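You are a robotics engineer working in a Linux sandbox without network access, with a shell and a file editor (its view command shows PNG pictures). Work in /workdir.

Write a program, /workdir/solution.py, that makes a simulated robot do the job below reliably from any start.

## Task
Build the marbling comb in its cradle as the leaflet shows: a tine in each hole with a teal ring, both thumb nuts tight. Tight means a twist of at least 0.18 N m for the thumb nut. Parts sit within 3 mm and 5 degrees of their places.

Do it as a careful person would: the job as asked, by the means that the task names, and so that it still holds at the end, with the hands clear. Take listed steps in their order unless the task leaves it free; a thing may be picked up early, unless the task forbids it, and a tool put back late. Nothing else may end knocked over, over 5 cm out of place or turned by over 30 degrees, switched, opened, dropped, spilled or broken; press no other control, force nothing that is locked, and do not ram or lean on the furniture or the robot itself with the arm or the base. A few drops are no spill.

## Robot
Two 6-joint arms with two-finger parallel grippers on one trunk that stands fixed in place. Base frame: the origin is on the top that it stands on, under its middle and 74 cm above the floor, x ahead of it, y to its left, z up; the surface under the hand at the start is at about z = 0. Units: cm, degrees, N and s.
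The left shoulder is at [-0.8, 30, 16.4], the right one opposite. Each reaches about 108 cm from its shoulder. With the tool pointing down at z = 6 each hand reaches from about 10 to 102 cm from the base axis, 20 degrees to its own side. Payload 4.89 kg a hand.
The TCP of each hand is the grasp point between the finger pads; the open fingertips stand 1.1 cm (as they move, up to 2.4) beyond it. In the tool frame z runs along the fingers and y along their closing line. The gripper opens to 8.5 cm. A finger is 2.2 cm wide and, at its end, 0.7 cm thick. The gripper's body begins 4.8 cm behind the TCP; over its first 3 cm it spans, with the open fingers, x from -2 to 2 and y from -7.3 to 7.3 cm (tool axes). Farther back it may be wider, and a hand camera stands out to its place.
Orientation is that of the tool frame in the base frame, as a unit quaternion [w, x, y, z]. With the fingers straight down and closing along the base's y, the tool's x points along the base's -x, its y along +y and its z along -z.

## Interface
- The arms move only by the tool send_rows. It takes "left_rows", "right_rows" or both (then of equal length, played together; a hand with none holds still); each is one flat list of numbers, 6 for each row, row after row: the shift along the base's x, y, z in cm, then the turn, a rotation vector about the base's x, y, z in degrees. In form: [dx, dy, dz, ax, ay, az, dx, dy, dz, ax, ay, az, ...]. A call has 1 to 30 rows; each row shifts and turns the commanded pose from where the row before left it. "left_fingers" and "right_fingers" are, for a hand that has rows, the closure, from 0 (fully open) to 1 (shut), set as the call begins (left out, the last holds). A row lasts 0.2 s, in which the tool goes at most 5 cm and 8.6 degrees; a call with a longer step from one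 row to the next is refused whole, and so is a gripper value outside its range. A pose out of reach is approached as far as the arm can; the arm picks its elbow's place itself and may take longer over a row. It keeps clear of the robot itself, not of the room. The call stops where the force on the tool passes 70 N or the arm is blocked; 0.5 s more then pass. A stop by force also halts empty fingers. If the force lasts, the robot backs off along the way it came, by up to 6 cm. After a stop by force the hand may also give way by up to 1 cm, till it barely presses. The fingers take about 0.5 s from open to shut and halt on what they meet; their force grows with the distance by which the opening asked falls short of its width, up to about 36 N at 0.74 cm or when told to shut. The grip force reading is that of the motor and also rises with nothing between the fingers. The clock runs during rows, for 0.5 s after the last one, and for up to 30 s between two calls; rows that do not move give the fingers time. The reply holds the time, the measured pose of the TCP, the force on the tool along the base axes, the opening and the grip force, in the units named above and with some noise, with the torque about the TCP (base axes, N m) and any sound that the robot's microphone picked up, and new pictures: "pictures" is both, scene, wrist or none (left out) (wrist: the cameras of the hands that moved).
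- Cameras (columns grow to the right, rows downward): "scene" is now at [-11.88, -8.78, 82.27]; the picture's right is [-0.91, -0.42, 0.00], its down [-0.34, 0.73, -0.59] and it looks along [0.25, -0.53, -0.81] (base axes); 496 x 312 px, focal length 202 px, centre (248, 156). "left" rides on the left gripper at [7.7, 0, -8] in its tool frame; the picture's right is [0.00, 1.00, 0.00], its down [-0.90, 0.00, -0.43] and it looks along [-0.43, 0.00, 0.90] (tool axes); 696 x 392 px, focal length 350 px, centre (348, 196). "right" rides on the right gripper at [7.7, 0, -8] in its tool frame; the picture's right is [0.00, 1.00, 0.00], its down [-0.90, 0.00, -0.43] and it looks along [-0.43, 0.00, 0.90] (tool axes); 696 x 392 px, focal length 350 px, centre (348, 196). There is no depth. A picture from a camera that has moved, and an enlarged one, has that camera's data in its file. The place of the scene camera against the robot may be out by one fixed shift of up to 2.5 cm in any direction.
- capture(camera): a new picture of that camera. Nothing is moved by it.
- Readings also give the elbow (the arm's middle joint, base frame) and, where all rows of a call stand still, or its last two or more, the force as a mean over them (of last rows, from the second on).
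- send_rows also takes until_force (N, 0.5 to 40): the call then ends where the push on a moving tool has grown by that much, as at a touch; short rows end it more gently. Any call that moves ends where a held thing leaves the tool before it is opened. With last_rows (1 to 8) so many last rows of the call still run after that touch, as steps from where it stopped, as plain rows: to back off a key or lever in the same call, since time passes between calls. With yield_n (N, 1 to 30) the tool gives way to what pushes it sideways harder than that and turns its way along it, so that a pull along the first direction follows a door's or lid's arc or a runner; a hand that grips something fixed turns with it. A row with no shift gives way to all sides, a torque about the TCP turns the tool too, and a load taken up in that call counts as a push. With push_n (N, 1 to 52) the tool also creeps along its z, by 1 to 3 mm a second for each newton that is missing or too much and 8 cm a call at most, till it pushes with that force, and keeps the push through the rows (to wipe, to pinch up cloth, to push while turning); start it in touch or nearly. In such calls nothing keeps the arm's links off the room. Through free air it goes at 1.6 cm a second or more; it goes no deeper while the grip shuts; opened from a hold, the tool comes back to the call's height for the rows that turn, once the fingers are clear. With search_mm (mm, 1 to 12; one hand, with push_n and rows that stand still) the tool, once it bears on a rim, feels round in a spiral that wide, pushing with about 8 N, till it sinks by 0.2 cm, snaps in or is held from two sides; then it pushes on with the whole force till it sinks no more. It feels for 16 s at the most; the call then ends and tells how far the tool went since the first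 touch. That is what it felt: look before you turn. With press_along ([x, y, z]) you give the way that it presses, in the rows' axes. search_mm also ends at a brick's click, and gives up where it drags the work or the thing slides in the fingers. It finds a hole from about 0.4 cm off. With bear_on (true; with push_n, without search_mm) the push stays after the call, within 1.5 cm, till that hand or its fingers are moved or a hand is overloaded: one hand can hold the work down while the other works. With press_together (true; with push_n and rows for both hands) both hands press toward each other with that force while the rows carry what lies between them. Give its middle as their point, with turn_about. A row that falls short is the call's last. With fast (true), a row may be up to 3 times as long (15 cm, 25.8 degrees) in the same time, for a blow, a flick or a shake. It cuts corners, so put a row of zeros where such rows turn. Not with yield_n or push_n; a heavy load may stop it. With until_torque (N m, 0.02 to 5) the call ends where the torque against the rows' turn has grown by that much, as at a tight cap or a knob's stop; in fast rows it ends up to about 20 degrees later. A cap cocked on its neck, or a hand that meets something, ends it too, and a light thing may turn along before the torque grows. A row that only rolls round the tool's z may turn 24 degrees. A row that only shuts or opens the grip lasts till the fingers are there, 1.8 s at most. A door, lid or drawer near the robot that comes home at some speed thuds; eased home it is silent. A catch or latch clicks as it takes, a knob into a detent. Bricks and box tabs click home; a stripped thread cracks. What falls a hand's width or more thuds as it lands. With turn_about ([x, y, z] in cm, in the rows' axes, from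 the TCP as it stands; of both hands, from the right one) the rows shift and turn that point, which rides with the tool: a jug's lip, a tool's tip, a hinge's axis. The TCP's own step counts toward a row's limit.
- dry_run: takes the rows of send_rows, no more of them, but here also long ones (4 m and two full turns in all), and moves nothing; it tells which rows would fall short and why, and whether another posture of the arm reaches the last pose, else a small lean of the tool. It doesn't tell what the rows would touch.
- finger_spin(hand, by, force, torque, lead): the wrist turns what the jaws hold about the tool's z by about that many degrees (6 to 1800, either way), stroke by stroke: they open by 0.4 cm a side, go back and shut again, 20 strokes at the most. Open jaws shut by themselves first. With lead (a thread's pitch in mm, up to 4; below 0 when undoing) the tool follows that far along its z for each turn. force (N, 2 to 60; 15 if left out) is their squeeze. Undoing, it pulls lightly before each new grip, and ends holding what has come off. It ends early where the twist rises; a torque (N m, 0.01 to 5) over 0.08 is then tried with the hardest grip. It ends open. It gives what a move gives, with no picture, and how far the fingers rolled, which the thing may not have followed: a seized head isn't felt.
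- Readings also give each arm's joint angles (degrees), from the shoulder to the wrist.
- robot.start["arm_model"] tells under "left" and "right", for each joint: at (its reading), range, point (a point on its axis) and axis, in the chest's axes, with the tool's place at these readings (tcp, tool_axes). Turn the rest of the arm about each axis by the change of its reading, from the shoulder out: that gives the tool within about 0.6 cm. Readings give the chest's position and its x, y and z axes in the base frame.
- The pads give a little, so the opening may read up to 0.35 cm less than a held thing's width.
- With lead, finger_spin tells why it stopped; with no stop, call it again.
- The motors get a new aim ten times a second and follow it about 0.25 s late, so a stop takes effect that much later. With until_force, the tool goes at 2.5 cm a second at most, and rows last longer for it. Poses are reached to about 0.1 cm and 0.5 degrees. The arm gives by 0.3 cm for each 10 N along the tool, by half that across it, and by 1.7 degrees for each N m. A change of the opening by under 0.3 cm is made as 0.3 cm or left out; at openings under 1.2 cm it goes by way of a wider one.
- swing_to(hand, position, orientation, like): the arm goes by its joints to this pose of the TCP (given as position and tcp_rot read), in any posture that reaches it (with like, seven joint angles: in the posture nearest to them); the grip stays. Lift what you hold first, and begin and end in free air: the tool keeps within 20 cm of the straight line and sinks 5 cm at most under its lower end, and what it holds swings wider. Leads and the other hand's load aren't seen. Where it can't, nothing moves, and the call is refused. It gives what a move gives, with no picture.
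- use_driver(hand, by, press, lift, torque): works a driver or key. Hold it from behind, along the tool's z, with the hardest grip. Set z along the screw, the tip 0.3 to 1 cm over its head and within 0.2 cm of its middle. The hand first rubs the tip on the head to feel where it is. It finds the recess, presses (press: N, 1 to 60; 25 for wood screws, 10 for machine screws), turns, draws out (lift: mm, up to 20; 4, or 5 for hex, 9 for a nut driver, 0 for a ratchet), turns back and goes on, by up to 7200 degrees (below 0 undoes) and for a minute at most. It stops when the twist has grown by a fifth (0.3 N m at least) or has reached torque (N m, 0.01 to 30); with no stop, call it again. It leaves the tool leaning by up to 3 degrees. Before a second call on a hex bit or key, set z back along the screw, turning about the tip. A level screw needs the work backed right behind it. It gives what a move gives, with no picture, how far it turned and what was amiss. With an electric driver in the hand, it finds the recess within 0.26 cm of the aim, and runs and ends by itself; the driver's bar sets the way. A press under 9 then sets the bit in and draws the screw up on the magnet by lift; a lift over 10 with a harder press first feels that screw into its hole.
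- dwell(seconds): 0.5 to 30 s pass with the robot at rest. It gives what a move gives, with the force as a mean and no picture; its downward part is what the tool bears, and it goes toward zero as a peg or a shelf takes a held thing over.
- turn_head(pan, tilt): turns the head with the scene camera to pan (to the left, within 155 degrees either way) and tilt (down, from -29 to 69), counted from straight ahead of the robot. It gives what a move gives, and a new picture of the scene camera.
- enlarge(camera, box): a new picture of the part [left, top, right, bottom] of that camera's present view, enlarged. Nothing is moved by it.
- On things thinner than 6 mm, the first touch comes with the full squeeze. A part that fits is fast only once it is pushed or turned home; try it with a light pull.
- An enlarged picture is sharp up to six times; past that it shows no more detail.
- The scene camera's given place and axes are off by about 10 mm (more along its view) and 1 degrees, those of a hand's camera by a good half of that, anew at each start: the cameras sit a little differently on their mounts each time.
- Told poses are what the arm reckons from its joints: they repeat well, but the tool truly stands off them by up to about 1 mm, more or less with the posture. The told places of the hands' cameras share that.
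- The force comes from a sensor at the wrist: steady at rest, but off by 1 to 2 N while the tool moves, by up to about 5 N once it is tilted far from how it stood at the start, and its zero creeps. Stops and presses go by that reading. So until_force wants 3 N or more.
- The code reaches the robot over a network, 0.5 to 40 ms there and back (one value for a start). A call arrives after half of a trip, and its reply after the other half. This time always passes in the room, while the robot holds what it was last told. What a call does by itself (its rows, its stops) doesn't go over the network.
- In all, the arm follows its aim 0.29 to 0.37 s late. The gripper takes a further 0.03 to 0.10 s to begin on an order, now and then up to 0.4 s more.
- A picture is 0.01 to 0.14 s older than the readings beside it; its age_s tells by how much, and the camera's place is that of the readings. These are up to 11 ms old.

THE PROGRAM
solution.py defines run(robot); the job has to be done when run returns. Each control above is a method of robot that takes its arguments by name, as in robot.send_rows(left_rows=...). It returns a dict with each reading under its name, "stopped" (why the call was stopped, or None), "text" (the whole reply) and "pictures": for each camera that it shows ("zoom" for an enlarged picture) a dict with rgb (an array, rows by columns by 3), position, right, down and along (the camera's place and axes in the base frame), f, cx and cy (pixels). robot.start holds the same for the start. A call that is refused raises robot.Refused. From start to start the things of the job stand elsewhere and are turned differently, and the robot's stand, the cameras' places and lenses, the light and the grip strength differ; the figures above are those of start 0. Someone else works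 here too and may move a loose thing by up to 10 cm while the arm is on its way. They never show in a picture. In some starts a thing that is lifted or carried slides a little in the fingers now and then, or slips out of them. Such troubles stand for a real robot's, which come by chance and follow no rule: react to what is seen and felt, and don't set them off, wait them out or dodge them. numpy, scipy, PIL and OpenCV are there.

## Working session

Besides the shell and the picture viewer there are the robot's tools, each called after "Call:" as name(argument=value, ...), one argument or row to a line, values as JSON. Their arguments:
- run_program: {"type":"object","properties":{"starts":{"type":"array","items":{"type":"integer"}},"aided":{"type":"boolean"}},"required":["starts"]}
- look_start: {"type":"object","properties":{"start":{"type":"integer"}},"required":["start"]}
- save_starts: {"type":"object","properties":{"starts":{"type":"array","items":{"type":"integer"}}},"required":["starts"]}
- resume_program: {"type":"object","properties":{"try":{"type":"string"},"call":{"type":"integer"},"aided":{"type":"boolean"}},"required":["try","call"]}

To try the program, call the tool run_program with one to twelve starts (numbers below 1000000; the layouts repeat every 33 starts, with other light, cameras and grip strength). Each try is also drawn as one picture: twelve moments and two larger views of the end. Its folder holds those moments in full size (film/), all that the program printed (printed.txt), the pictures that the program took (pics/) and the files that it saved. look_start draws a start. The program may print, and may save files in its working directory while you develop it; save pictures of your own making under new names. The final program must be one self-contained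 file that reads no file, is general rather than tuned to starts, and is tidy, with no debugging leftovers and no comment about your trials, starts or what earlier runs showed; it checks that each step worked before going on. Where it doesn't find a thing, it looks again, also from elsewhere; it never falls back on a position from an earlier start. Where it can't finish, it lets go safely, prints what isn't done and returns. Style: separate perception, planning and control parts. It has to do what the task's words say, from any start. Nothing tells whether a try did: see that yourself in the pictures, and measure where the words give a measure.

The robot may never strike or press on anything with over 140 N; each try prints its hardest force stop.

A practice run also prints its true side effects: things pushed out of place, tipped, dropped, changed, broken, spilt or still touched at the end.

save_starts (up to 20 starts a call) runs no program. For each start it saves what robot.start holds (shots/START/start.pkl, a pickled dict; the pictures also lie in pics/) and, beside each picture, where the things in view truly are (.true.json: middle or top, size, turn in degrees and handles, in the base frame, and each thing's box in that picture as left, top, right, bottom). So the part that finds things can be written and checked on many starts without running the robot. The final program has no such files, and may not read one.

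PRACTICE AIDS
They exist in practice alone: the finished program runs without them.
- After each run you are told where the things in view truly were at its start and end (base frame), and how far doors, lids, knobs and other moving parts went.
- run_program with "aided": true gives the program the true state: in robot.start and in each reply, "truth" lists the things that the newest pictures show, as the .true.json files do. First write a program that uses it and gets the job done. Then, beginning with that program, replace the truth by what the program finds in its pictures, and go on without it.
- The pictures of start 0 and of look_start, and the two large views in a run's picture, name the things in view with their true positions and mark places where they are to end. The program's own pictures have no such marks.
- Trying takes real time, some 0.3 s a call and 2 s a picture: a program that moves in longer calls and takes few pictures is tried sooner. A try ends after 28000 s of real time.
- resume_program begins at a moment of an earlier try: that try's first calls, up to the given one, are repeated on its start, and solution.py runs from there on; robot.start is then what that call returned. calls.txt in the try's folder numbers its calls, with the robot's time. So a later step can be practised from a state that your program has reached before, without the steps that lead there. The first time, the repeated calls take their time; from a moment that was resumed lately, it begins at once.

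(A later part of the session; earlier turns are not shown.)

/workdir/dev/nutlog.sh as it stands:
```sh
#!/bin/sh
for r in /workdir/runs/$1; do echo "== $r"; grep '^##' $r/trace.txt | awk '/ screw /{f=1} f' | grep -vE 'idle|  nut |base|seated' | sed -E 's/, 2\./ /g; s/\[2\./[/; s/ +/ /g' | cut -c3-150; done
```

Call:
run_program(
  starts=[496,497,498,499,500,501,502,503,504,505,506,507],
)

```text
start 496: the program ran to its end; ended at 1711 s after 1093 calls; force stops 0; side effects: none; picture: runs/065_start496/film.png
truly, at the start (base frame, cm): comb spine middle [22.8, -18.0, 2.4], turned 179.0 degrees; comb tine middle [28.2, -4.1, 3.3], turned -57.0 degrees; comb tine middle [30.2, -7.5, 3.3], turned -57.0 degrees; comb tine middle [32.3, -10.9, 3.3], turned -57.0 degrees; comb tine middle [22.8, -65.1, 3.3], turned -54.0 degrees; comb tine middle [25.3, -68.3, 3.3], turned -54.0 degrees; comb tine middle [27.8, -71.4, 3.3], turned -54.0 degrees; comb handle bar middle [35.3, -65.5, 1.8], turned 92.0 degrees; thumb nut middle [15.6, -8.2, 0.7], turned -101.0 degrees; thumb nut middle [31.7, -36.4, 0.7], turned -18.0 degrees; tine holder middle [25.3, -68.3, 1.4], turned -52.0 degrees; tine holder middle [30.2, -7.5, 1.4], turned -59.0 degrees; walnut bow tie middle [34.0, 9.5, 0.7], turned 8.0 degrees; walnut bow tie middle [28.5, 9.5, 0.7], turned 3.0 degrees; short frame bar middle [23.0, 19.1, 0.9], turned -3.0 degrees
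truly, at the end (base frame, cm): comb spine middle [20.5, -41.0, 7.2], turned -90.0 degrees; comb handle bar middle [20.6, -40.9, 9.0], turned 90.0 degrees; thumb nut middle [20.5, -30.6, 9.1], turned -114.0 degrees; thumb nut middle [20.5, -51.4, 9.1], turned 11.0 degrees
[53] Trying again, as the part slipped from the right hand.
[86] Trying again, as the part slipped from the right hand.
[216] Trying again, as the part slipped from the right hand.
[251] Trying again, as the part slipped from the right hand.
[579] Trying again, as the part slipped from the left hand.
[1093] The comb is built and both nuts are tight.
[1093] END 1711.1 cpu 123

start 497: the program ran to its end; ended at 1681 s after 1077 calls; force stops 0; side effects: none; picture: runs/065_start497/film.png
truly, at the start (base frame, cm): comb spine middle [27.7, -20.9, 2.4], turned -19.0 degrees; comb tine middle [30.4, -71.4, 3.3], turned -76.0 degrees; comb tine middle [31.5, -75.3, 3.3], turned -76.0 degrees; comb tine middle [32.7, -79.1, 3.3], turned -76.0 degrees; comb handle bar middle [17.2, -59.6, 1.8], turned -24.0 degrees; thumb nut middle [49.1, -12.3, 0.7], turned 134.0 degrees; thumb nut middle [35.8, -54.7, 0.7], turned -70.0 degrees; tine holder middle [27.0, -4.2, 1.4], turned -128.0 degrees; tine holder middle [31.5, -75.3, 1.4], turned -74.0 degrees; comb leaflet middle [54.9, -41.1, 13.3], turned -96.0 degrees; short frame bar middle [23.0, 19.1, 0.9], turned -3.0 degrees
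truly, at the end (base frame, cm): comb spine middle [20.5, -41.0, 7.2], turned -90.0 degrees; comb tine middle [19.6, -39.5, 4.3], turned -60.0 degrees; comb handle bar middle [20.5, -41.0, 9.0], turned -90.0 degrees; thumb nut middle [20.5, -30.6, 9.1], turned 93.0 degrees; thumb nut middle [20.5, -51.4, 9.1], turned -93.0 degrees; frame leaflet middle [51.9, 45.0, 13.3], turned -90.0 degrees; short frame bar middle [23.0, 27.1, 0.9], turned 3.0 degrees; short frame bar middle [23.0, 19.1, 0.9], turned -3.0 degrees
[60] Trying again, as the handle bar is not where it was.
[206] Trying again, as the spine is not where it was.
[1077] The comb is built and both nuts are tight.
[1077] END 1681.1 cpu 111

start 498: the program ran to its end; ended at 1582 s after 1014 calls; force stops 0; side effects: none; picture: runs/065_start498/film.png
truly, at the start (base frame, cm): comb spine middle [33.5, -31.0, 2.4], turned 91.0 degrees; comb tine middle [25.3, -74.4, 3.3], turned -124.0 degrees; comb tine middle [21.0, -81.2, 3.3], turned -124.0 degrees; comb handle bar middle [15.0, -60.6, 1.8], turned -37.0 degrees; thumb nut middle [35.8, -2.3, 0.7], turned 101.0 degrees; thumb nut middle [41.5, -79.7, 0.7], turned -145.0 degrees; walnut bow tie middle [34.0, 9.5, 0.7], turned 8.0 degrees; walnut bow tie middle [28.5, 9.5, 0.7], turned 3.0 degrees; tine holder middle [22.5, -14.9, 1.4], turned -82.0 degrees; tine holder middle [23.1, -77.8, 1.4], turned -122.0 degrees; short frame bar middle [23.0, 19.1, 0.9], turned -3.0 degrees
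truly, at the end (base frame, cm): comb spine middle [20.5, -41.0, 7.2], turned 90.0 degrees; comb tine middle [19.6, -33.5, 4.3], turned -91.0 degrees; comb tine middle [19.6, -39.5, 4.3], turned 46.0 degrees; comb tine middle [19.6, -45.5, 4.3], turned -45.0 degrees; comb handle bar middle [20.6, -40.9, 9.0], turned -90.0 degrees; thumb nut middle [20.5, -30.6, 9.1], turned 140.0 degrees; thumb nut middle [20.5, -51.4, 9.1], turned 116.0 degrees; frame leaflet middle [51.9, 45.0, 13.3], turned -90.0 degrees
[517] Trying again, as the thumb nut is not where it was.
[1014] The comb is built and both nuts are tight.
[1014] END 1582.3 cpu 77

start 499: the program ran to its end; ended at 1274 s after 821 calls; force stops 0; side effects: none; picture: runs/065_start499/film.png
truly, at the start (base frame, cm): comb spine middle [27.0, -16.1, 2.4], turned 14.0 degrees; comb handle bar middle [53.1, -68.4, 1.8], turned -123.0 degrees; thumb nut middle [31.5, -1.7, 0.7], turned -112.0 degrees; thumb nut middle [31.0, -53.9, 0.7], turned 147.0 degrees; comb leaflet middle [53.2, -27.2, 13.3], turned -96.0 degrees; tine holder middle [21.4, -2.3, 1.4], turned -86.0 degrees; tine holder middle [22.2, -66.4, 1.4], turned -65.0 degrees
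truly, at the end (base frame, cm): comb spine middle [20.5, -36.0, 7.2], turned 90.0 degrees; comb handle bar middle [20.5, -36.0, 9.0], turned 90.0 degrees; thumb nut middle [20.5, -25.6, 9.1], turned -98.0 degrees; thumb nut middle [20.5, -46.4, 9.1], turned 87.0 degrees; frame leaflet middle [51.9, 50.0, 13.3], turned -90.0 degrees; short frame bar middle [23.0, 32.1, 0.9], turned 3.0 degrees; short frame bar middle [23.0, 24.1, 0.9], turned -3.0 degrees
[821] The comb is built and both nuts are tight.
[821] END 1273.9 cpu 52

start 500: the program ran to its end; ended at 1478 s after 943 calls; force stops 0; side effects: none; picture: runs/065_start500/film.png
truly, at the start (base frame, cm): comb spine middle [26.4, -23.3, 2.4], turned -10.0 degrees; comb tine middle [24.7, -5.8, 3.3], turned -99.0 degrees; comb tine middle [24.0, -9.8, 3.3], turned -99.0 degrees; comb tine middle [23.2, -13.7, 3.3], turned -99.0 degrees; comb tine middle [34.9, -69.3, 3.3], turned -111.0 degrees; comb tine middle [33.5, -73.1, 3.3], turned -111.0 degrees; comb tine middle [32.2, -76.9, 3.3], turned -111.0 degrees; comb handle bar middle [35.3, -41.3, 1.8], turned -87.0 degrees; thumb nut middle [33.3, -6.4, 0.7], turned -69.0 degrees; thumb nut middle [29.3, -57.0, 0.7], turned 161.0 degrees; tine holder middle [33.5, -73.1, 1.4], turned -109.0 degrees; walnut bow tie middle [34.0, 9.5, 0.7], turned 8.0 degrees; walnut bow tie middle [28.5, 9.5, 0.7], turned 3.0 degrees
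truly, at the end (base frame, cm): comb spine middle [20.5, -41.0, 7.2], turned 90.0 degrees; comb tine middle [21.4, -48.4, 4.3], turned -150.0 degrees; comb handle bar middle [20.5, -40.9, 9.0], turned -90.0 degrees; thumb nut middle [20.5, -51.4, 9.1], turned -101.0 degrees; thumb nut middle [20.5, -30.6, 9.1], turned 93.0 degrees; frame leaflet middle [51.9, 45.0, 13.3], turned -90.0 degrees; walnut bow tie middle [34.0, 9.5, 0.7], turned 8.0 degrees; short frame bar middle [23.0, 19.1, 0.9], turned -3.0 degrees; walnut bow tie middle [28.5, 9.5, 0.7], turned 3.0 degrees
[234] Trying again, as the tine holder is not where it was.
[943] The comb is built and both nuts are tight.
[943] END 1477.9 cpu 70

start 501: the program ran to its end; ended at 1449 s after 912 calls; force stops 0; side effects: none; picture: runs/065_start501/film.png
truly, at the start (base frame, cm): comb spine middle [14.9, -19.6, 2.4], turned -173.0 degrees; comb tine middle [25.5, -2.2, 3.3], turned -121.0 degrees; comb tine middle [23.4, -5.6, 3.3], turned -121.0 degrees; comb tine middle [21.2, -8.9, 3.3], turned -121.0 degrees; comb tine middle [12.4, -67.6, 3.3], turned -63.0 degrees; comb tine middle [14.3, -71.1, 3.3], turned -63.0 degrees; comb tine middle [16.3, -74.6, 3.3], turned -63.0 degrees; comb handle bar middle [37.7, -46.3, 1.8], turned 97.0 degrees; thumb nut middle [39.6, -28.4, 0.7], turned 120.0 degrees; thumb nut middle [27.5, -76.3, 0.7], turned -172.0 degrees; tine holder middle [14.4, -71.1, 1.4], turned -61.0 degrees; walnut bow tie middle [34.0, 9.5, 0.7], turned 8.0 degrees; tine holder middle [23.3, -5.5, 1.4], turned -123.0 degrees; walnut bow tie middle [28.5, 9.5, 0.7], turned 3.0 degrees; comb leaflet middle [54.5, -36.8, 13.3], turned -93.0 degrees
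truly, at the end (base frame, cm): comb spine middle [20.5, -41.0, 7.2], turned -90.0 degrees; comb handle bar middle [20.6, -41.0, 9.0], turned 90.0 degrees; thumb nut middle [20.5, -51.4, 9.1], turned 100.0 degrees; thumb nut middle [20.5, -30.6, 9.1], turned 109.0 degrees; walnut bow tie middle [34.0, 9.5, 0.7], turned 8.0 degrees; walnut bow tie middle [28.5, 9.5, 0.7], turned 3.0 degrees
[912] The comb is built and both nuts are tight.
[912] END 1448.7 cpu 65

start 502: the program ran to its end; ended at 1295 s after 796 calls; force stops 0; side effects: none; picture: runs/065_start502/film.png
truly, at the start (base frame, cm): comb spine middle [33.2, -44.5, 2.4], turned 111.0 degrees; comb tine middle [33.0, -4.8, 3.3], turned -80.0 degrees; comb tine middle [33.5, -8.7, 3.3], turned -80.0 degrees; comb tine middle [34.0, -12.7, 3.3], turned -80.0 degrees; comb tine middle [30.7, -63.1, 3.3], turned -105.0 degrees; comb tine middle [29.8, -67.0, 3.3], turned -105.0 degrees; comb tine middle [28.9, -70.9, 3.3], turned -105.0 degrees; comb handle bar middle [12.7, -70.7, 1.8], turned 128.0 degrees; thumb nut middle [37.6, -23.2, 0.7], turned 93.0 degrees; thumb nut middle [41.2, -68.5, 0.7], turned -62.0 degrees; tine holder middle [29.8, -67.0, 1.4], turned -103.0 degrees; comb leaflet middle [54.1, -27.6, 13.3], turned -89.0 degrees; tine holder middle [33.5, -8.7, 1.4], turned -82.0 degrees; walnut bow tie middle [34.0, 14.5, 0.7], turned 8.0 degrees; walnut bow tie middle [28.5, 14.5, 0.7], turned 3.0 degrees
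truly, at the end (base frame, cm): comb spine middle [20.5, -36.0, 7.2], turned 90.0 degrees; comb handle bar middle [20.5, -36.0, 9.0], turned -90.0 degrees; thumb nut middle [20.4, -46.4, 9.1], turned 57.0 degrees; thumb nut middle [20.5, -25.6, 9.1], turned 134.0 degrees
[796] The comb is built and both nuts are tight.
[796] END 1294.9 cpu 51

start 503: the program ran to its end; ended at 1519 s after 947 calls; force stops 0; side effects: none; picture: runs/065_start503/film.png
truly, at the start (base frame, cm): comb spine middle [24.7, -19.4, 2.4], turned 4.0 degrees; comb tine middle [30.1, -6.0, 3.3], turned -75.0 degrees; comb tine middle [31.0, -9.9, 3.3], turned -75.0 degrees; comb tine middle [30.6, -70.8, 3.3], turned -120.0 degrees; comb tine middle [28.6, -74.3, 3.3], turned -120.0 degrees; comb tine middle [26.8, -77.8, 3.3], turned -120.0 degrees; comb handle bar middle [28.8, -62.0, 1.8], turned 2.0 degrees; thumb nut middle [30.1, -47.8, 0.7], turned 84.0 degrees; thumb nut middle [40.3, -69.8, 0.7], turned -9.0 degrees; comb leaflet middle [52.5, -34.4, 13.3], turned -91.0 degrees; tine holder middle [28.7, -74.3, 1.4], turned -118.0 degrees; walnut bow tie middle [34.0, 9.5, 0.7], turned 8.0 degrees; tine holder middle [30.1, -6.0, 1.4], turned -77.0 degrees; walnut bow tie middle [28.5, 9.5, 0.7], turned 3.0 degrees
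truly, at the end (base frame, cm): comb spine middle [20.5, -41.0, 7.2], turned 90.0 degrees; comb handle bar middle [20.5, -40.9, 9.0], turned 90.0 degrees; thumb nut middle [20.5, -30.6, 9.1], turned 22.0 degrees; thumb nut middle [20.5, -51.4, 9.1], turned -125.0 degrees; frame leaflet middle [51.9, 45.0, 13.3], turned -90.0 degrees; walnut bow tie middle [34.0, 9.5, 0.7], turned 8.0 degrees; walnut bow tie middle [28.5, 9.5, 0.7], turned 3.0 degrees
[947] The comb is built and both nuts are tight.
[947] END 1518.6 cpu 71

start 504: the program ran to its end; ended at 844 s after 374 calls; force stops 0; side effects: none; picture: runs/065_start504/film.png
truly, at the start (base frame, cm): comb spine middle [14.1, -22.6, 2.4], turned 30.0 degrees; comb handle bar middle [27.0, -59.1, 1.8], turned -148.0 degrees; thumb nut middle [22.0, -74.8, 0.7], turned 68.0 degrees; tine holder middle [25.2, -5.8, 1.4], turned -115.0 degrees; tine holder middle [13.6, -77.0, 1.4], turned -70.0 degrees; short frame bar middle [23.0, 19.1, 0.9], turned -3.0 degrees; short frame bar middle [23.0, 27.1, 0.9], turned 3.0 degrees
truly, at the end (base frame, cm): comb spine middle [14.1, -22.6, 2.4], turned 30.0 degrees; comb handle bar middle [33.9, -52.1, 1.8], turned -105.0 degrees; thumb nut middle [30.4, -36.4, 0.7], turned -126.0 degrees; thumb nut middle [24.0, -68.0, 0.7], turned 72.0 degrees; frame leaflet middle [51.9, 45.0, 13.3], turned -90.0 degrees; short frame bar middle [23.0, 27.1, 0.9], turned 3.0 degrees; short frame bar middle [23.0, 19.1, 0.9], turned -3.0 degrees
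[72] Trying again, as the thumb nut is not where it was.
[174] A step failed, as the thumb nut was not found again.
[278] A step failed, as the thumb nut was not found again.
[372] A step failed, as the thumb nut was not found again.
[374] Not done: fetch the far parts, seat the spine, set the tines, lay the handle bar, start the nuts, tighten the nuts.
[374] END 844.4 cpu 162

start 505: the program ran to its end; ended at 1464 s after 931 calls; force stops 0; side effects: none; picture: runs/065_start505/film.png
truly, at the start (base frame, cm): comb spine middle [33.3, -29.3, 2.4], turned -60.0 degrees; comb handle bar middle [30.0, -55.1, 1.8], turned 72.0 degrees; thumb nut middle [27.1, 4.9, 0.7], turned 30.0 degrees; thumb nut middle [41.3, -75.8, 0.7], turned -120.0 degrees; walnut bow tie middle [34.0, 9.5, 0.7], turned 8.0 degrees; tine holder middle [16.1, -74.1, 1.4], turned -93.0 degrees; walnut bow tie middle [28.5, 9.5, 0.7], turned 3.0 degrees; tine holder middle [19.0, -6.7, 1.4], turned -115.0 degrees; short frame bar middle [23.0, 19.1, 0.9], turned -3.0 degrees
truly, at the end (base frame, cm): comb spine middle [20.5, -41.0, 7.2], turned -90.0 degrees; comb handle bar middle [20.5, -41.0, 9.0], turned 90.0 degrees; thumb nut middle [20.5, -30.6, 9.1], turned -27.0 degrees; thumb nut middle [20.5, -51.4, 9.1], turned -28.0 degrees; frame leaflet middle [51.9, 45.0, 13.3], turned -90.0 degrees; short frame bar middle [23.0, 27.1, 0.9], turned 3.0 degrees; short frame bar middle [23.0, 19.1, 0.9], turned -3.0 degrees
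[931] The comb is built and both nuts are tight.
[931] END 1464.1 cpu 67

start 506: the program ran to its end; ended at 1552 s after 1031 calls; force stops 0; side effects: none; picture: runs/065_start506/film.png
truly, at the start (base frame, cm): comb spine middle [37.0, -17.5, 2.4], turned -102.0 degrees; comb tine middle [23.3, -69.5, 3.3], turned -69.0 degrees; comb tine middle [24.8, -73.3, 3.3], turned -69.0 degrees; comb tine middle [26.4, -77.0, 3.3], turned -69.0 degrees; comb handle bar middle [32.2, -49.3, 1.8], turned 83.0 degrees; thumb nut middle [14.3, -83.9, 0.7], turned -2.0 degrees; comb leaflet middle [55.5, -36.6, 13.3], turned -82.0 degrees; walnut bow tie middle [34.0, 9.5, 0.7], turned 8.0 degrees; walnut bow tie middle [28.5, 9.5, 0.7], turned 3.0 degrees; tine holder middle [24.8, -73.3, 1.4], turned -67.0 degrees; short frame bar middle [23.0, 19.1, 0.9], turned -3.0 degrees; tine holder middle [15.1, -16.5, 1.4], turned -56.0 degrees
truly, at the end (base frame, cm): comb spine middle [20.5, -41.0, 7.2], turned -90.0 degrees; comb handle bar middle [20.6, -41.0, 9.0], turned 90.0 degrees; thumb nut middle [20.5, -30.6, 9.1], turned -124.0 degrees; thumb nut middle [20.5, -51.4, 9.1], turned 87.0 degrees; frame leaflet middle [51.9, 45.0, 13.3], turned -90.0 degrees; short frame bar middle [23.0, 27.1, 0.9], turned 3.0 degrees; short frame bar middle [23.0, 19.1, 0.9], turned -3.0 degrees
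[478] Trying again, as the part slipped from the left hand.
[1031] The comb is built and both nuts are tight.
[1031] END 1552.1 cpu 87

start 507: the program ran to its end; ended at 1533 s after 1019 calls; force stops 0; side effects: none; picture: runs/065_start507/film.png
truly, at the start (base frame, cm): comb spine middle [28.8, -20.8, 2.4], turned 101.0 degrees; comb tine middle [15.5, -73.2, 3.3], turned -78.0 degrees; comb tine middle [16.5, -77.0, 3.3], turned -78.0 degrees; comb handle bar middle [36.5, -51.7, 1.8], turned -94.0 degrees; thumb nut middle [37.8, -12.3, 0.7], turned -57.0 degrees; thumb nut middle [25.2, -72.0, 0.7], turned 162.0 degrees; comb leaflet middle [53.5, -43.8, 13.3], turned -95.0 degrees; walnut bow tie middle [34.0, 9.5, 0.7], turned 8.0 degrees; walnut bow tie middle [28.5, 9.5, 0.7], turned 3.0 degrees; tine holder middle [15.8, -2.7, 1.4], turned -110.0 degrees; short frame bar middle [23.0, 19.1, 0.9], turned -3.0 degrees
truly, at the end (base frame, cm): comb spine middle [20.5, -41.0, 7.2], turned 90.0 degrees; comb tine middle [19.6, -33.4, 4.3], turned -118.0 degrees; comb tine middle [19.6, -39.5, 4.3], turned -3.0 degrees; comb handle bar middle [20.6, -40.9, 9.0], turned -90.0 degrees; thumb nut middle [20.4, -51.4, 9.1], turned -81.0 degrees; thumb nut middle [20.5, -30.6, 9.1], turned -94.0 degrees; frame leaflet middle [51.9, 45.0, 13.3], turned -90.0 degrees; short frame bar middle [23.0, 27.1, 0.9], turned 3.0 degrees
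[1019] The comb is built and both nuts are tight.
[1019] END 1532.7 cpu 63
```

```bash
cd /workdir/dev; grep '^##' ../runs/065_start504/trace.txt | cut -c1-200 | head -120; ls ../runs/065_start504; ls ../runs/065_start504/pics | wc -l
```

```text
##    mount right [ 1.41  0.01  0.03  0.11 -0.5  -0.18] 0.084
##    mount right [ 1.33 -0.09 -0.01 -0.02 -0.41 -0.2 ] 0.041
##    mount left [-0.56 -0.03  0.64  0.17 -0.24  0.45] 0.192
##    mount left [-0.62  0.02  0.48  0.42 -0.05  0.26] 0.127
##    mount left [-0.65 -0.21  0.58  0.06 -0.09  0.44] 0.085
##    mount left [-0.53 -0.16  0.62  0.12 -0.27  0.55] 0.058
##    mount left [-0.57 -0.11  0.63  0.22 -0.21  0.56] 0.047
## 91 carry handle bar right 0 5.1 [ 26.9 -59.3   0. ] [ 34. -52.   0.]
##    refit handle bar 1.0 0.97 [ 0.08  0.04  0.   -0.    0.    0.25]
##    refit handle bar 1.0 0.82 [ 0.03  0.03  0.    0.   -0.   -0.05]
##    held 0.87 0.47 [-0.01  0.17 -0.05 -0.93  0.14  0.66]
##    held 0.95 0.47 [-0.02  0.01 -0.04  0.02  0.02 -0.03]
##    held 0.95 0.47 [-0.   -0.   -0.   -0.03  0.03  0.  ]
##    lowered 0.0 0.0 0.1 [ 0.1  0.  -0.4]
##    refit handle bar 0.77 0.96 [-0.02 -0.12  0.   -0.    0.    0.02]
##    lies [-0.02 -0.12  0.   -0.    0.    0.02]
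## 120 carry thumb nut right 0 2.9 [ 21.8 -75.    0. ] [ 34. -24.   0.]
##    refit thumb nut 0.89 0.82 [ 0.17  0.08  0.   -0.    0.   -0.  ]
##    refit thumb nut 0.0 0.84 [0. 0. 0. 0. 0. 0.]
## Trying again, as the thumb nut is not where it was.
##    lead [ 23.9 -68.    0.7] 0.82
##    laid 0.7 18 0.61 0 False 0.61 0.85
##    laid 0.55 18 0.47 0 False 0.47 0.85
## A step failed, as the thumb nut was not found again.
##    lead [ 24.3 -67.6   0.7] 0.75
##    laid 0.62 174 0.61 0 False 0.61 0.85
##    laid 0.47 9 0.38 0 False 0.38 0.85
##    no way False left hand would fall short: row 14, 15, 16, 17, 18, 19, 20, 21, 22 (row 14: the arm would meet the other arm; short by 1.4 cm and 8.0 degrees; another posture of the arm reaches the
##    no way True [ -57.   14.   95.  100.   84. -148.]
## A step failed, as the thumb nut was not found again.
##    lead [ 23.9 -68.    0.7] 0.8
##    laid 0.73 8 0.63 0 False 0.63 0.83
##    laid 0.56 9 0.47 180 False 0.47 0.77
## A step failed, as the thumb nut was not found again.
## Not done: fetch the far parts, seat the spine, set the tines, lay the handle bar, start the nuts, tighten the nuts.
## END 844.4 cpu 162
calls.txt
film
film.png
pics
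printed.txt
snaps.pkl
solution.py
states.pkl
trace.txt
200
```

```bash
cd /workdir/dev; sh nutlog.sh '065_*' | grep -E '==|holds|screw' | cut -c1-130
```

```text
== /workdir/runs/065_start496
 900 screw left 180.0 2.0
 1112 screw left 45.0 8.0
 1533 screw left 180.0 2.0
 holds [ 0. -0.16 -0.23] [45 39 45]
 1632 screw left 45.0 8.0
 holds [ 0. -0.33 -0.22] [45 48 52]
== /workdir/runs/065_start497
 837 screw left 180.0 2.0
 1054 screw left 45.0 8.0
 1482 screw left 180.0 2.0
 holds [ 0. -0.25 -0.2 ] [52 56 56]
 1578 screw left 45.0 8.0
 holds [ 0. -0.08 -0.15 0.01 0.02 0.16 0.1 -0.29 -0.39] [56 6 6 56 52 48 44 39 44]
== /workdir/runs/065_start498
 737 screw left 180.0 2.0
 953 screw left 45.0 7.9
 1423 screw left 180.0 2.0
 holds [ 0. -0.37] [48 48]
 1486 screw left 45.0 7.9
 holds [ 0. -0.13 -0.14 0.02 -0.15 -0.35] [6 56 52 48 4 4]
== /workdir/runs/065_start499
 435 screw left 180.0 2.0
 644 screw left 45.0 7.4
 1067 screw left 180.0 2.0
 holds [ 0. -0.11 -0.11 -0.06 -0.04 -0.03 0.02 0.17 -0.13 -0.27] [56 56 6 6 6 56 52 44 4 4]
 1183 screw left 45.0 7.4
 holds [ 0. -0.26 -0.3 ] [44 48 52]
== /workdir/runs/065_start500
 653 screw left 180.0 2.0
 865 screw left 45.0 7.9
 1329 screw left 180.0 2.0
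 holds [ 0. -0.31 -0.2 ] [57 57 57]
 1394 screw left 45.0 7.9
 holds [ 0. -0.15 -0.19 -0.21] [57 57 57 57]
== /workdir/runs/065_start501
 656 screw left 180.0 2.0
 868 screw left 45.0 8.0
 1267 screw left 180.0 2.0
 holds [ 0. -0.11 -0.04 0.08 -0.03 -0.29 -0.25] [6 56 52 48 4 4 44]
 1395 screw left 45.0 8.0
 holds [ 0. -0.42] [44 48]
== /workdir/runs/065_start502
 481 screw left 180.0 2.0
 699 screw left 45.0 7.4
 1146 screw left 180.0 2.0
 holds [ 0. -0.2 -0.17] [6 6 6]
 1229 screw left 45.0 7.4
 holds [ 0. -0.16 -0.17 -0.1 0.02 0.03 0.06 -0.14 -0.21 -0.19] [6 6 6 56 56 48 44 39 39 39]
== /workdir/runs/065_start503
 643 screw left 180.0 2.0
 863 screw left 45.0 7.9
 1308 screw left 180.0 2.0
 holds [ 0. -0.27 -0.25] [43 43 43]
 1424 screw left 45.0 7.9
 holds [ 0. -0.26 -0.24] [43 47 51]
== /workdir/runs/065_start504
== /workdir/runs/065_start505
 649 screw left 180.0 2.0
 865 screw left 45.0 7.9
 1310 screw left 180.0 2.0
 holds [ 0. -0.27 -0.27] [43 39 43]
 1394 screw left 45.0 7.9
 holds [ 0. -0. -0.01 -0.18 -0.46] [55 47 43 39 39]
== /workdir/runs/065_start506
 709 screw left 180.0 2.0
 922 screw left 45.0 7.9
 1330 screw left 180.0 2.0
 holds [ 0. -0.01 -0.31 -0.26] [48 44 39 39]
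 1455 screw left 45.0 7.9
 holds [ 0. -0.1 -0.05 -0.01 0.13 0.12 -0.01 -0.25 -0.35] [6 6 6 55 53 48 39 44 48]
== /workdir/runs/065_start507
 688 screw left 180.0 2.0
 903 screw left 45.0 7.9
 1378 screw left 180.0 2.0
 holds [ 0. -0.29 -0.24] [59 59 59]
 1446 screw left 45.0 7.9
 holds [ 0. -0.2 -0.37] [45 4 4]
```

View /workdir/runs/065_start504/film.png

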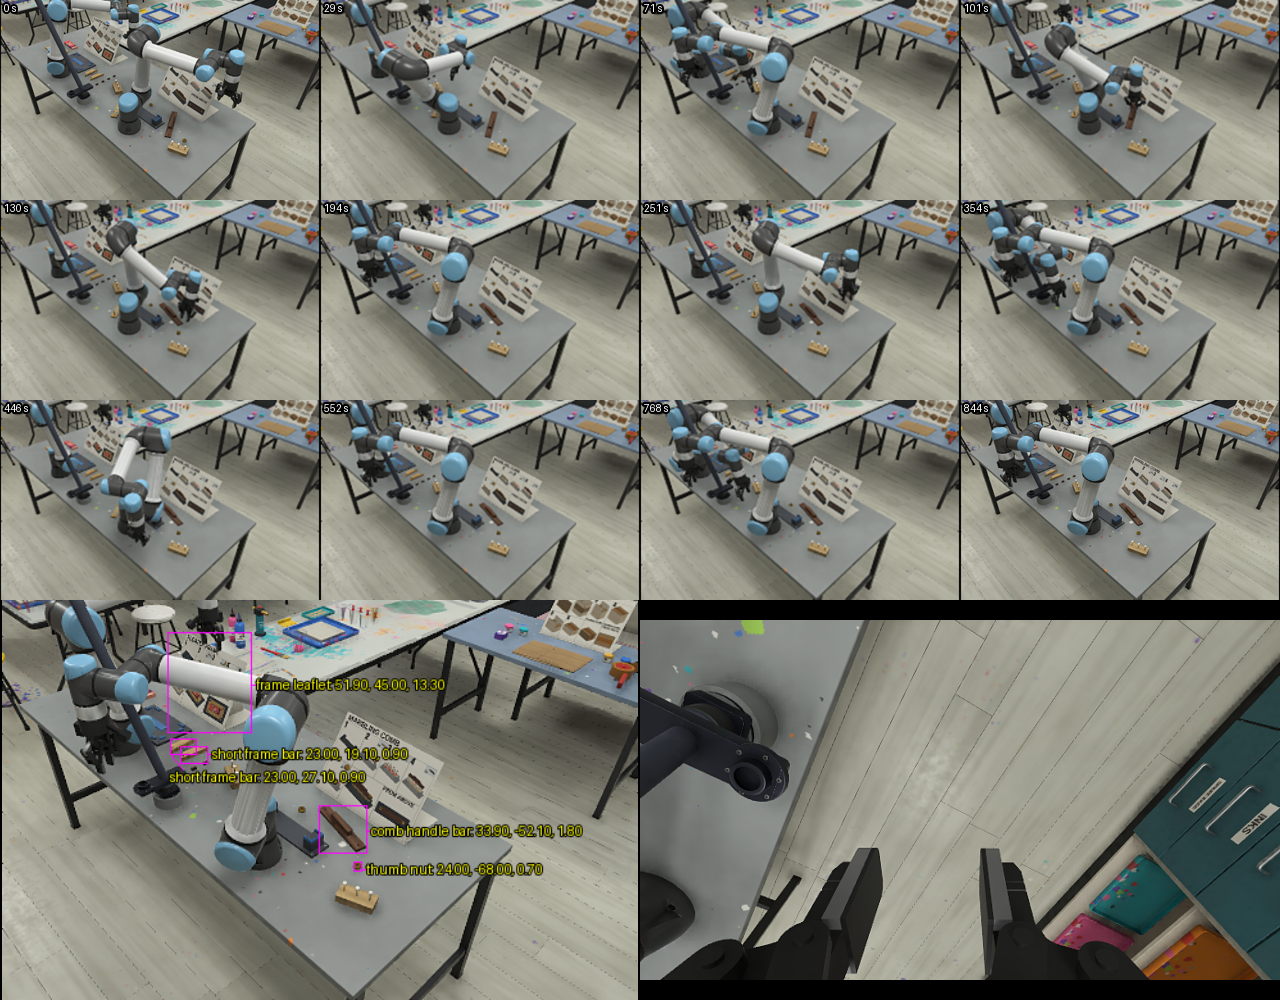

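```bash
cd /workdir/dev; cat parts/47_locate.py; cat parts/46_checks.py; grep -n -B12 -A3 'laid' ../runs/065_start504/trace.txt | cut -c1-160 | head -60; cat replay.py | head -60; cat pics.py
```

```text
def leads(view, kind, things):
    """Rough poses, each with its score, at which a picture may show a thing: on the table or on top of another."""
    boxes = [box for thing in things for box in thing.boxes()]
    found = Painting(view, kind, boxes).proposals(8)
    for box in [box for box in boxes if 2 < box.half[0] * box.half[1] < 100 and tilt_of(box.pose) < 10]:
        z = box.pose[2, 3] + box.half[2]
        found += Painting(view, kind, boxes, z).proposals(
            2, lambda seeds: box.distance(seeds * [1, 1, 0] + z * UP) < (kind.size if kind.period else 1.0))
    return [(pose, score) for pose, score in found if not in_conflict(kind, pose, view, things)]


def match_tine(views, close_ups, guess, spread, boxes):
    """Fits a loose tine.  Its shank mirrors the room and has no steady outline, so the paints have to vouch for it."""
    paintings = [Painting(view, TINE, boxes, origin(guess @ inverse(LYING))[2]) for view in views]
    pose = match_paints(paintings, guess, spread)
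    head, shank, *clutter = np.mean([list(painting.shares(pose @ inverse(LYING))) for painting in paintings], 0)
    edges = fit(close_ups, TINE, pose, 0.25, spread * [0.4, 0.4, 0.4, 0, 0, 0] + 1e-3, boxes, solids=TINE.solids[:1])
    print("   tine shown", np.round([head, shank, *clutter, edges.shown], 2))
    return replace(edges, pose=edges.pose if edges.shown > 0.7 else pose, shown=min(head, shank) - 0.4 * sum(clutter))


def slide(views, close_ups, kind, guess, boxes):
    """Fits a loose thing that may only have slid and turned on what it lies on."""
    if kind is TINE and tilt_of(guess) < 170:
        return match_tine(views, close_ups, guess, np.array([0.6, 0.6, 0, 0, 0, 7]), boxes)
    return fit(close_ups, kind, guess, 0.6, ON_TABLE / 5, boxes)


def refit(view, kind, pose, boxes):
    """A loose thing's pose, if the picture shows it about where that pose puts it."""
    found = slide([view], [view], kind, pose, boxes)
    print("   refit", kind.name, round(found.shown, 2), round(found.in_view, 2), step_between(pose, found.pose).round(2))
    return found.pose if found.shown >= (0.35 if kind is TINE else 0.7) and found.in_view >= 0.25 else None


def tumble(views, close_ups, kind, guess, boxes):
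    """Fits of a thing that may lie in any way near the guess."""
    if kind is TINE:
        return [match_tine(views, close_ups, guess, np.array([0.6, 0.6, 0.7, 9, 9, 9]), boxes)]
    paintings = [Painting(view, kind, boxes, guess[2, 3]) for view in views]
    pose = match_paints(paintings, guess, np.array([0.6, 0.6, 0.7, 4, 4, 4]) * np.repeat([1, kind.period > 0], 3))
    starts = pose @ shift(z=kind.marks[0].points[0, 2] - 0.3) @ kind.tumbles @ shift(*-kind.middle(np.eye(4)))
    error, freedom = min(kind.size / 3, 1.3), ANY_WAY * [1, 1, 1, 3, 3, 3]
    return [fit(close_ups, kind, start, error, freedom, boxes) for start in starts]


def laid_down(kind, pose, tilt):
    """The nearest pose with that tilt in which the thing lies on the table."""
    heading = turn(z=np.degrees(np.arctan2(pose[1, 2], pose[0, 2])))
    spin = yaw_of(inverse(heading @ turn(y=tilt_of(pose))) @ pose) if kind.period else 0.0
    turned = heading @ turn(y=tilt) @ turn(z=spin)
    pose = shift(*kind.middle(pose) - kind.middle(turned)) @ turned
    return shift(z=-kind.lowest(pose)) @ pose


def locate(views, close_ups, kind, guess, boxes):
    """A thing's pose near the guess, if these pictures from several sides agree on one.

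    It is taken to lie flat on the table, unless another pose fits far better, or a little and has a prop.
    """
    def merit(found):
        agreeing = np.concatenate([t.agrees(found.pose) for t in found.traces] + [[0]]).mean() * (kind.period > 0)
        return (found.shown + 0.3 * agreeing) * min(found.in_view / 0.5, 1) * (kind.lowest(found.pose) > -0.5)

    free = max(tumble(views, close_ups, kind, guess, boxes), key=merit)
    twins = free.pose @ kind.boxes[0].pose @ turn(x=[0, 180] if kind.period else [0]) @ inverse(kind.boxes[0].pose)
    laid = max((slide(views, close_ups, kind, laid_down(kind, pose, tilt), boxes)
                for pose, tilt in product(twins, kind.tilts)), key=merit)
    centres, radii = kind.rods.moved(free.pose).spheres()
    propped = min((box.distance(centres) - radii).min() for box in boxes) < 0.3 and (
        abs(tilt_of(free.pose) - tilt_of(laid.pose)) > 5 or kind.lowest(free.pose) > 0.4)
    best = free if merit(free) > merit(laid) + (0.02 if propped else 0.2) else laid
    print("   laid", round(merit(free), 2), round(tilt_of(free.pose)), round(merit(laid), 2), round(tilt_of(laid.pose)), propped, round(best.shown, 2), round(best.in_view, 2))
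    if best.shown < kind.chance or best.in_view < 0.4:
        return None
    return shift(z=max(0.0, -kind.lowest(best.pose))) @ best.pose
def ringed_holes(view, spine):
    """The holes that have a teal ring, or None if the picture does not tell for every hole."""
    rings = np.array([carry(spine.pose, circle(0.52, SPINE_TOP, x, y, 12)) for x, y in HOLES])
    seen = view.sees(rings)
    teal = (view.sample(view.paint("teal"), view.project(rings)) * seen).sum(1) / np.maximum(seen.sum(1), 1)
    if (seen.mean(1) < 0.5).any() or (np.abs(teal - 0.3) < 0.1).any():
        return None
    return [hole for hole, share in zip(HOLES, teal) if share > 0.3]


def shows_tine(view, pose, boxes):
    """Whether a tine's bare metal head shows where that pose puts it; None if the place is out of sight."""
    inside = np.concatenate([circle(0.3, z, count=8) for z in (SHANK + 0.3, TINE_TOP)])
    if view.sees(carry(pose, inside), boxes).mean() < 0.7:
        return None
    head = fit([view], TINE, pose, 0.25, np.array([0.12, 0.12, 0.1, 0.5, 0.5, 1e-3]), boxes, shift(), TINE.solids[:1])
    pixels = view.project(carry(head.pose, inside))
    grey, light = view.sample(view.paint("grey"), pixels).mean(), view.sample(view.light, pixels).mean()
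    print("   tine?", round(head.shown, 2), round(grey, 2), round(light, 2))
    return grey > 0.6 and head.shown + min(abs(light), 0.3) > 0.6


def fit_held(view, kind, tool, held):
    """Where a held part sits in the fingers: about as before, or else slid and swivelled between the pads."""
    across = unit(held[1, :3] * [1, 1, 0])
    pivot = frame(np.stack([np.cross(across, UP), across, UP], 1), carry(inverse(held), [PADS])[0])

    def attempt(slip, error, freedom):
        found = fit([view], kind, tool @ held @ pivot @ slip @ inverse(pivot), error, freedom, pivot=pivot)
        if kind in (TINE, BAR):  # one stretch of them looks like another, but for the tine's tip and the bar's holes
            x, y, z = np.abs(found.traces[0].points.T)
            landmark = found.traces[0].agrees(found.pose)[z < 0.4 if kind is TINE else (x > 9.5) & (y < 1)]
            found.shown *= 0.7 + 0.3 * landmark.sum() / max(len(landmark), 1)
        return found

    for aslant in {TINE: (0, 3, -3), NUT: (0,)}.get(kind, ()):
        snug = attempt(turn(x=aslant), 0.25, AS_GRIPPED)
        change = step_between(tool @ held @ pivot @ turn(x=aslant), snug.pose @ pivot)
        if snug.shown > 0.8 and norm(change[:3]) < 0.3 and norm(change[3:]) < 3.5:
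            return snug
    best = attempt(np.eye(4), 0.8 if kind.period else 0.3, SLID)
    if best.shown < 0.8:
        x, z, swivel = grid((-0.5, 0, 0.5), (-0.4, 0.2) if kind.period else (0,), (-16, -10, -4, 4, 10, 16))
        fits = [best] + [attempt(slip, 0.4, SLID) for slip in shift(x, 0, z) @ turn(y=swivel)]
        best = max(fits, key=lambda f: (f.shown + 0.08 * (f is fits[0])) * min(f.in_view, fits[0].in_view))
    return best

95-75 125.2 dry_run
96-76 127.3 send_rows r n5 d[5.92 2.81 2.86 0.73 -1.4 14.85]  p[31.01 -71.16 19.37] F[-0.5 -0.8 -0.6] T[0.08 -0.06 -0.02] o3.84 g0.0 
97-77 127.3 capture
98-##    lead [ 23.9 -68.    0.7] 0.82
99-78 127.3 dry_run
100-79 130.2 send_rows r n7 d[-2.2 3.13 -7.98 -0.36 0.05 -29.99]  p[28.72 -68.08 11.4] F[-0.3 -1.0 -0.4] T[0.12 -0.02 -0.05] o3.8 g0.1 
101-80 130.2 capture
102-81 130.2 enlarge
103-82 130.2 dry_run
104-83 135.5 send_rows r n18 d[-3.67 0.14 0.59 22.14 -13.92 118.22]  p[25.11 -67.94 12.01] F[-0.1 -0.4 -0.1] T[0.04 -0.01 -0.01] o3.8 g0.1 
105-84 135.5 capture
106-85 135.5 enlarge
107:##    laid 0.7 18 0.61 0 False 0.61 0.85
108-86 135.5 dry_run
109-87 144.6 send_rows r n18 d[-0.06 -0.19 -0.02 -5.07 0.31 120.04]  p[24.99 -68.12 11.95] F[0.0 -0.4 -0.5] T[0.06 0.01 0.0] o3.84 g0.0 
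110-88 144.6 capture
111-89 144.6 enlarge
112:##    laid 0.55 18 0.47 0 False 0.47 0.85
113-90 144.6 dry_run
114-91 154.1 send_rows r n8 d[-1.79 -0.39 9.4 -17.82 4.71 29.14]  p[23.24 -68.47 21.35] F[1.7 -1.0 -0.7] T[0.11 0.22 -0.09] o3.84 g0.0 
115-92 154.1 capture
--
209-185 382.3 send_rows r n30 d[-8.62 -1.95 -1.92 -20.42 5.22 231.14]  p[14.16 -82.01 19.49] F[0.5 0.5 0.3] T[-0.06 0.08 -0.02] o3.84 g0.0 
210-186 383.5 send_rows r n3 d[-0.26 -0.03 -0.05 -1.16 -0.26 7.02]  p[13.87 -82.01 19.38] F[1.0 0.2 0.4] T[-0.04 0.13 -0.01] o3.8 g0.1 
211-187 383.5 capture
212-##    lead [ 24.3 -67.6   0.7] 0.75
213-188 383.5 dry_run
214-189 386.6 send_rows r n7 d[7.28 12.55 -7.72 0.05 0.07 29.89]  p[21.16 -69.41 11.67] F[0.5 0.0 0.4] T[-0.03 0.07 0.01] o3.8 g0.0 
215-190 386.6 capture
216-191 386.6 enlarge
217-192 386.6 dry_run
218-193 391.8 send_rows r n18 d[2.77 1.92 0.59 12.28 22.7 -117.95]  p[23.92 -67.57 12.26] F[-0.6 -0.4 0.2] T[0.03 -0.06 -0.02] o3.8 g0.1 
219-194 391.8 capture
220-195 391.8 enlarge
221:##    laid 0.62 174 0.61 0 False 0.61 0.85
222-196 391.8 dry_run
223-197 401.0 send_rows r n18 d[0.54 -0.52 0.0 -4.01 -2.45 -119.84]  p[24.51 -68.05 12.2] F[0.3 -0.1 0.2] T[0.0 0.04 -0.01] o3.84 g0.1 
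224-198 401.0 capture
225-199 401.0 enlarge
226:##    laid 0.47 9 0.38 0 False 0.38 0.85
227-200 401.0 dry_run
228-201 410.5 send_rows r n8 d[-4.12 7.94 7.24 13.46 13.24 -29.51]  p[20.35 -60.16 19.53] F[-0.7 -0.7 -0.4] T[0.09 -0.08 -0.05] o3.84 g0.0 
229-202 410.5 capture
--
309-279 608.9 dry_run
310-280 613.8 send_rows r n15 d[-21.64 -5.63 1.93 -30.05 32.53 -84.84]  p[26.57 -84.53 21.41] F[-0.9 -2.5 -0.7] T[0.31 -0.07 -0.19] o3.8 g0.1 
311-281 613.8 capture
312-##    lead [ 23.9 -68.    0.7] 0.8
313-282 613.8 dry_run
314-283 616.9 send_rows r n7 d[1.56 14.75 -9.95 0.86 -0.24 -29.98]  p[28.21 -69.73 11.37] F[-1.9 -2.2 -0.1] T[0.24 -0.23 -0.22] o3.8 g0.1 
315-284 616.9 capture
316-285 616.9 enlarge
317-286 616.9 dry_run
318-287 622.4 send_rows r n19 d[0.54 3.55 0.02 -50.19 -4.87 -112.71]  p[28.74 -66.24 11.46] F[-0.3 -1.2 -0.7] T[0.15 -0.04 -0.03] o3.8 g0.1 
319-288 622.4 capture
320-289 622.4 enlarge
321:##    laid 0.73 8 0.63 0 False 0.63 0.83
322-290 622.4 dry_run
323-291 631.2 send_rows r n14 d[-1.78 -5.0 -0.07 1.85 -0.55 -89.75]  p[26.96 -71.17 11.35] F[-0.6 -0.8 0.1] T[0.09 -0.09 -0.04] o3.8 g0.0 
324-292 631.2 capture
from plib import *
import pickle, glob
NAMES={'comb spine':SPINE,'comb handle bar':BAR,'thumb nut':NUT,'tine holder':HOLDER,'comb cradle':CRADLE,'comb leaflet':LEAFLET,'comb tine':TINE}
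class Fake:
    def __init__(s,st): s.start=st
def load(run,lo=0,hi=10**6):
    first,log=pickle.load(open(run+'/states.pkl','rb'))
    files=[f[:-4] for f in sorted(glob.glob(run+'/pics/*.png'),key=lambda f:int(f.split('/')[-1].split('_')[0])) if '/000_' not in f]
    calls=[int(l.split()[0]) for l in open(run+'/trace.txt') if l.split()[2:3] in (['capture'],['enlarge']) and l[0]!='#'] if os.path.exists(run+'/trace.txt') else list(range(999))
    body=Body(Fake(first)); views=[]; truth={}
    for (c,cam,st),f,n in zip(log,files,calls):
        if not lo<=n<=hi or (c=='enlarge' and not views): continue
        for t in st.get('truth',[]): truth[(t['name'],round(t['centre'][0]/1.5),round(t['centre'][1]/1.5))]=t
        if cam=='scene': continue
        body.state=st; p=vis0.load(f); v=body.view(cam,p,views[-1].whole if c=='enlarge' else None); v.rgb=p['rgb']; v.name=f.split('/')[-1]; v.side=cam; v.state=st; v.n=n; v.tool=body.pose(cam)
        v.whole=views[-1].whole if c=='enlarge' else v; views.append(v)
    return body,views,list(truth.values())
RUNS=sorted(glob.glob('/workdir/runs/01[56]_start*'),key=lambda r:int(r.split('start')[1]))

def mounts_of(run,body):
    for l in open(run+'/trace.txt'):
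        if l.startswith('##    mount'):
            body.mounts[l.split()[2]][:]=np.array(l[l.index('[')+1:l.index(']')].split(),float)

import devhook
def job_at(run,key=None):
    """A Job restored from a snapshot (the last one if no key)."""
    snaps=pickle.load(open(run+'/snaps.pkl','rb')); key=key or max(snaps); 
    if not isinstance(key,tuple): key=[k for k in snaps if k[0]==key][0]
    s=snaps[key]; job=Job(Fake(s['state'])); extra=devhook.restore(vars(sol),job,s); return job,extra,list(snaps)
import sys,glob
from plib import *
run='/workdir/runs/'+sys.argv[1]; cols=int(sys.argv[2]); sc=float(sys.argv[3]); ims=[]
files=sorted(glob.glob(run+'/pics/*.png'),key=lambda f:int(f.split('/')[-1].split('_')[0]))
for a in sys.argv[4:]:
    lo,hi=(map(int,a.split('-')) if '-' in a else (int(a),int(a)))
    for f in files:
        n=int(f.split('/')[-1].split('_')[0])
        if lo<=n<=hi:
            im=cv2.resize(cv2.imread(f),(int(696*sc),int(392*sc)),interpolation=cv2.INTER_AREA); cv2.putText(im,f.split('/')[-1],(3,14),0,.5,(0,0,255)); ims.append(im)
sheet(ims,cols)
```

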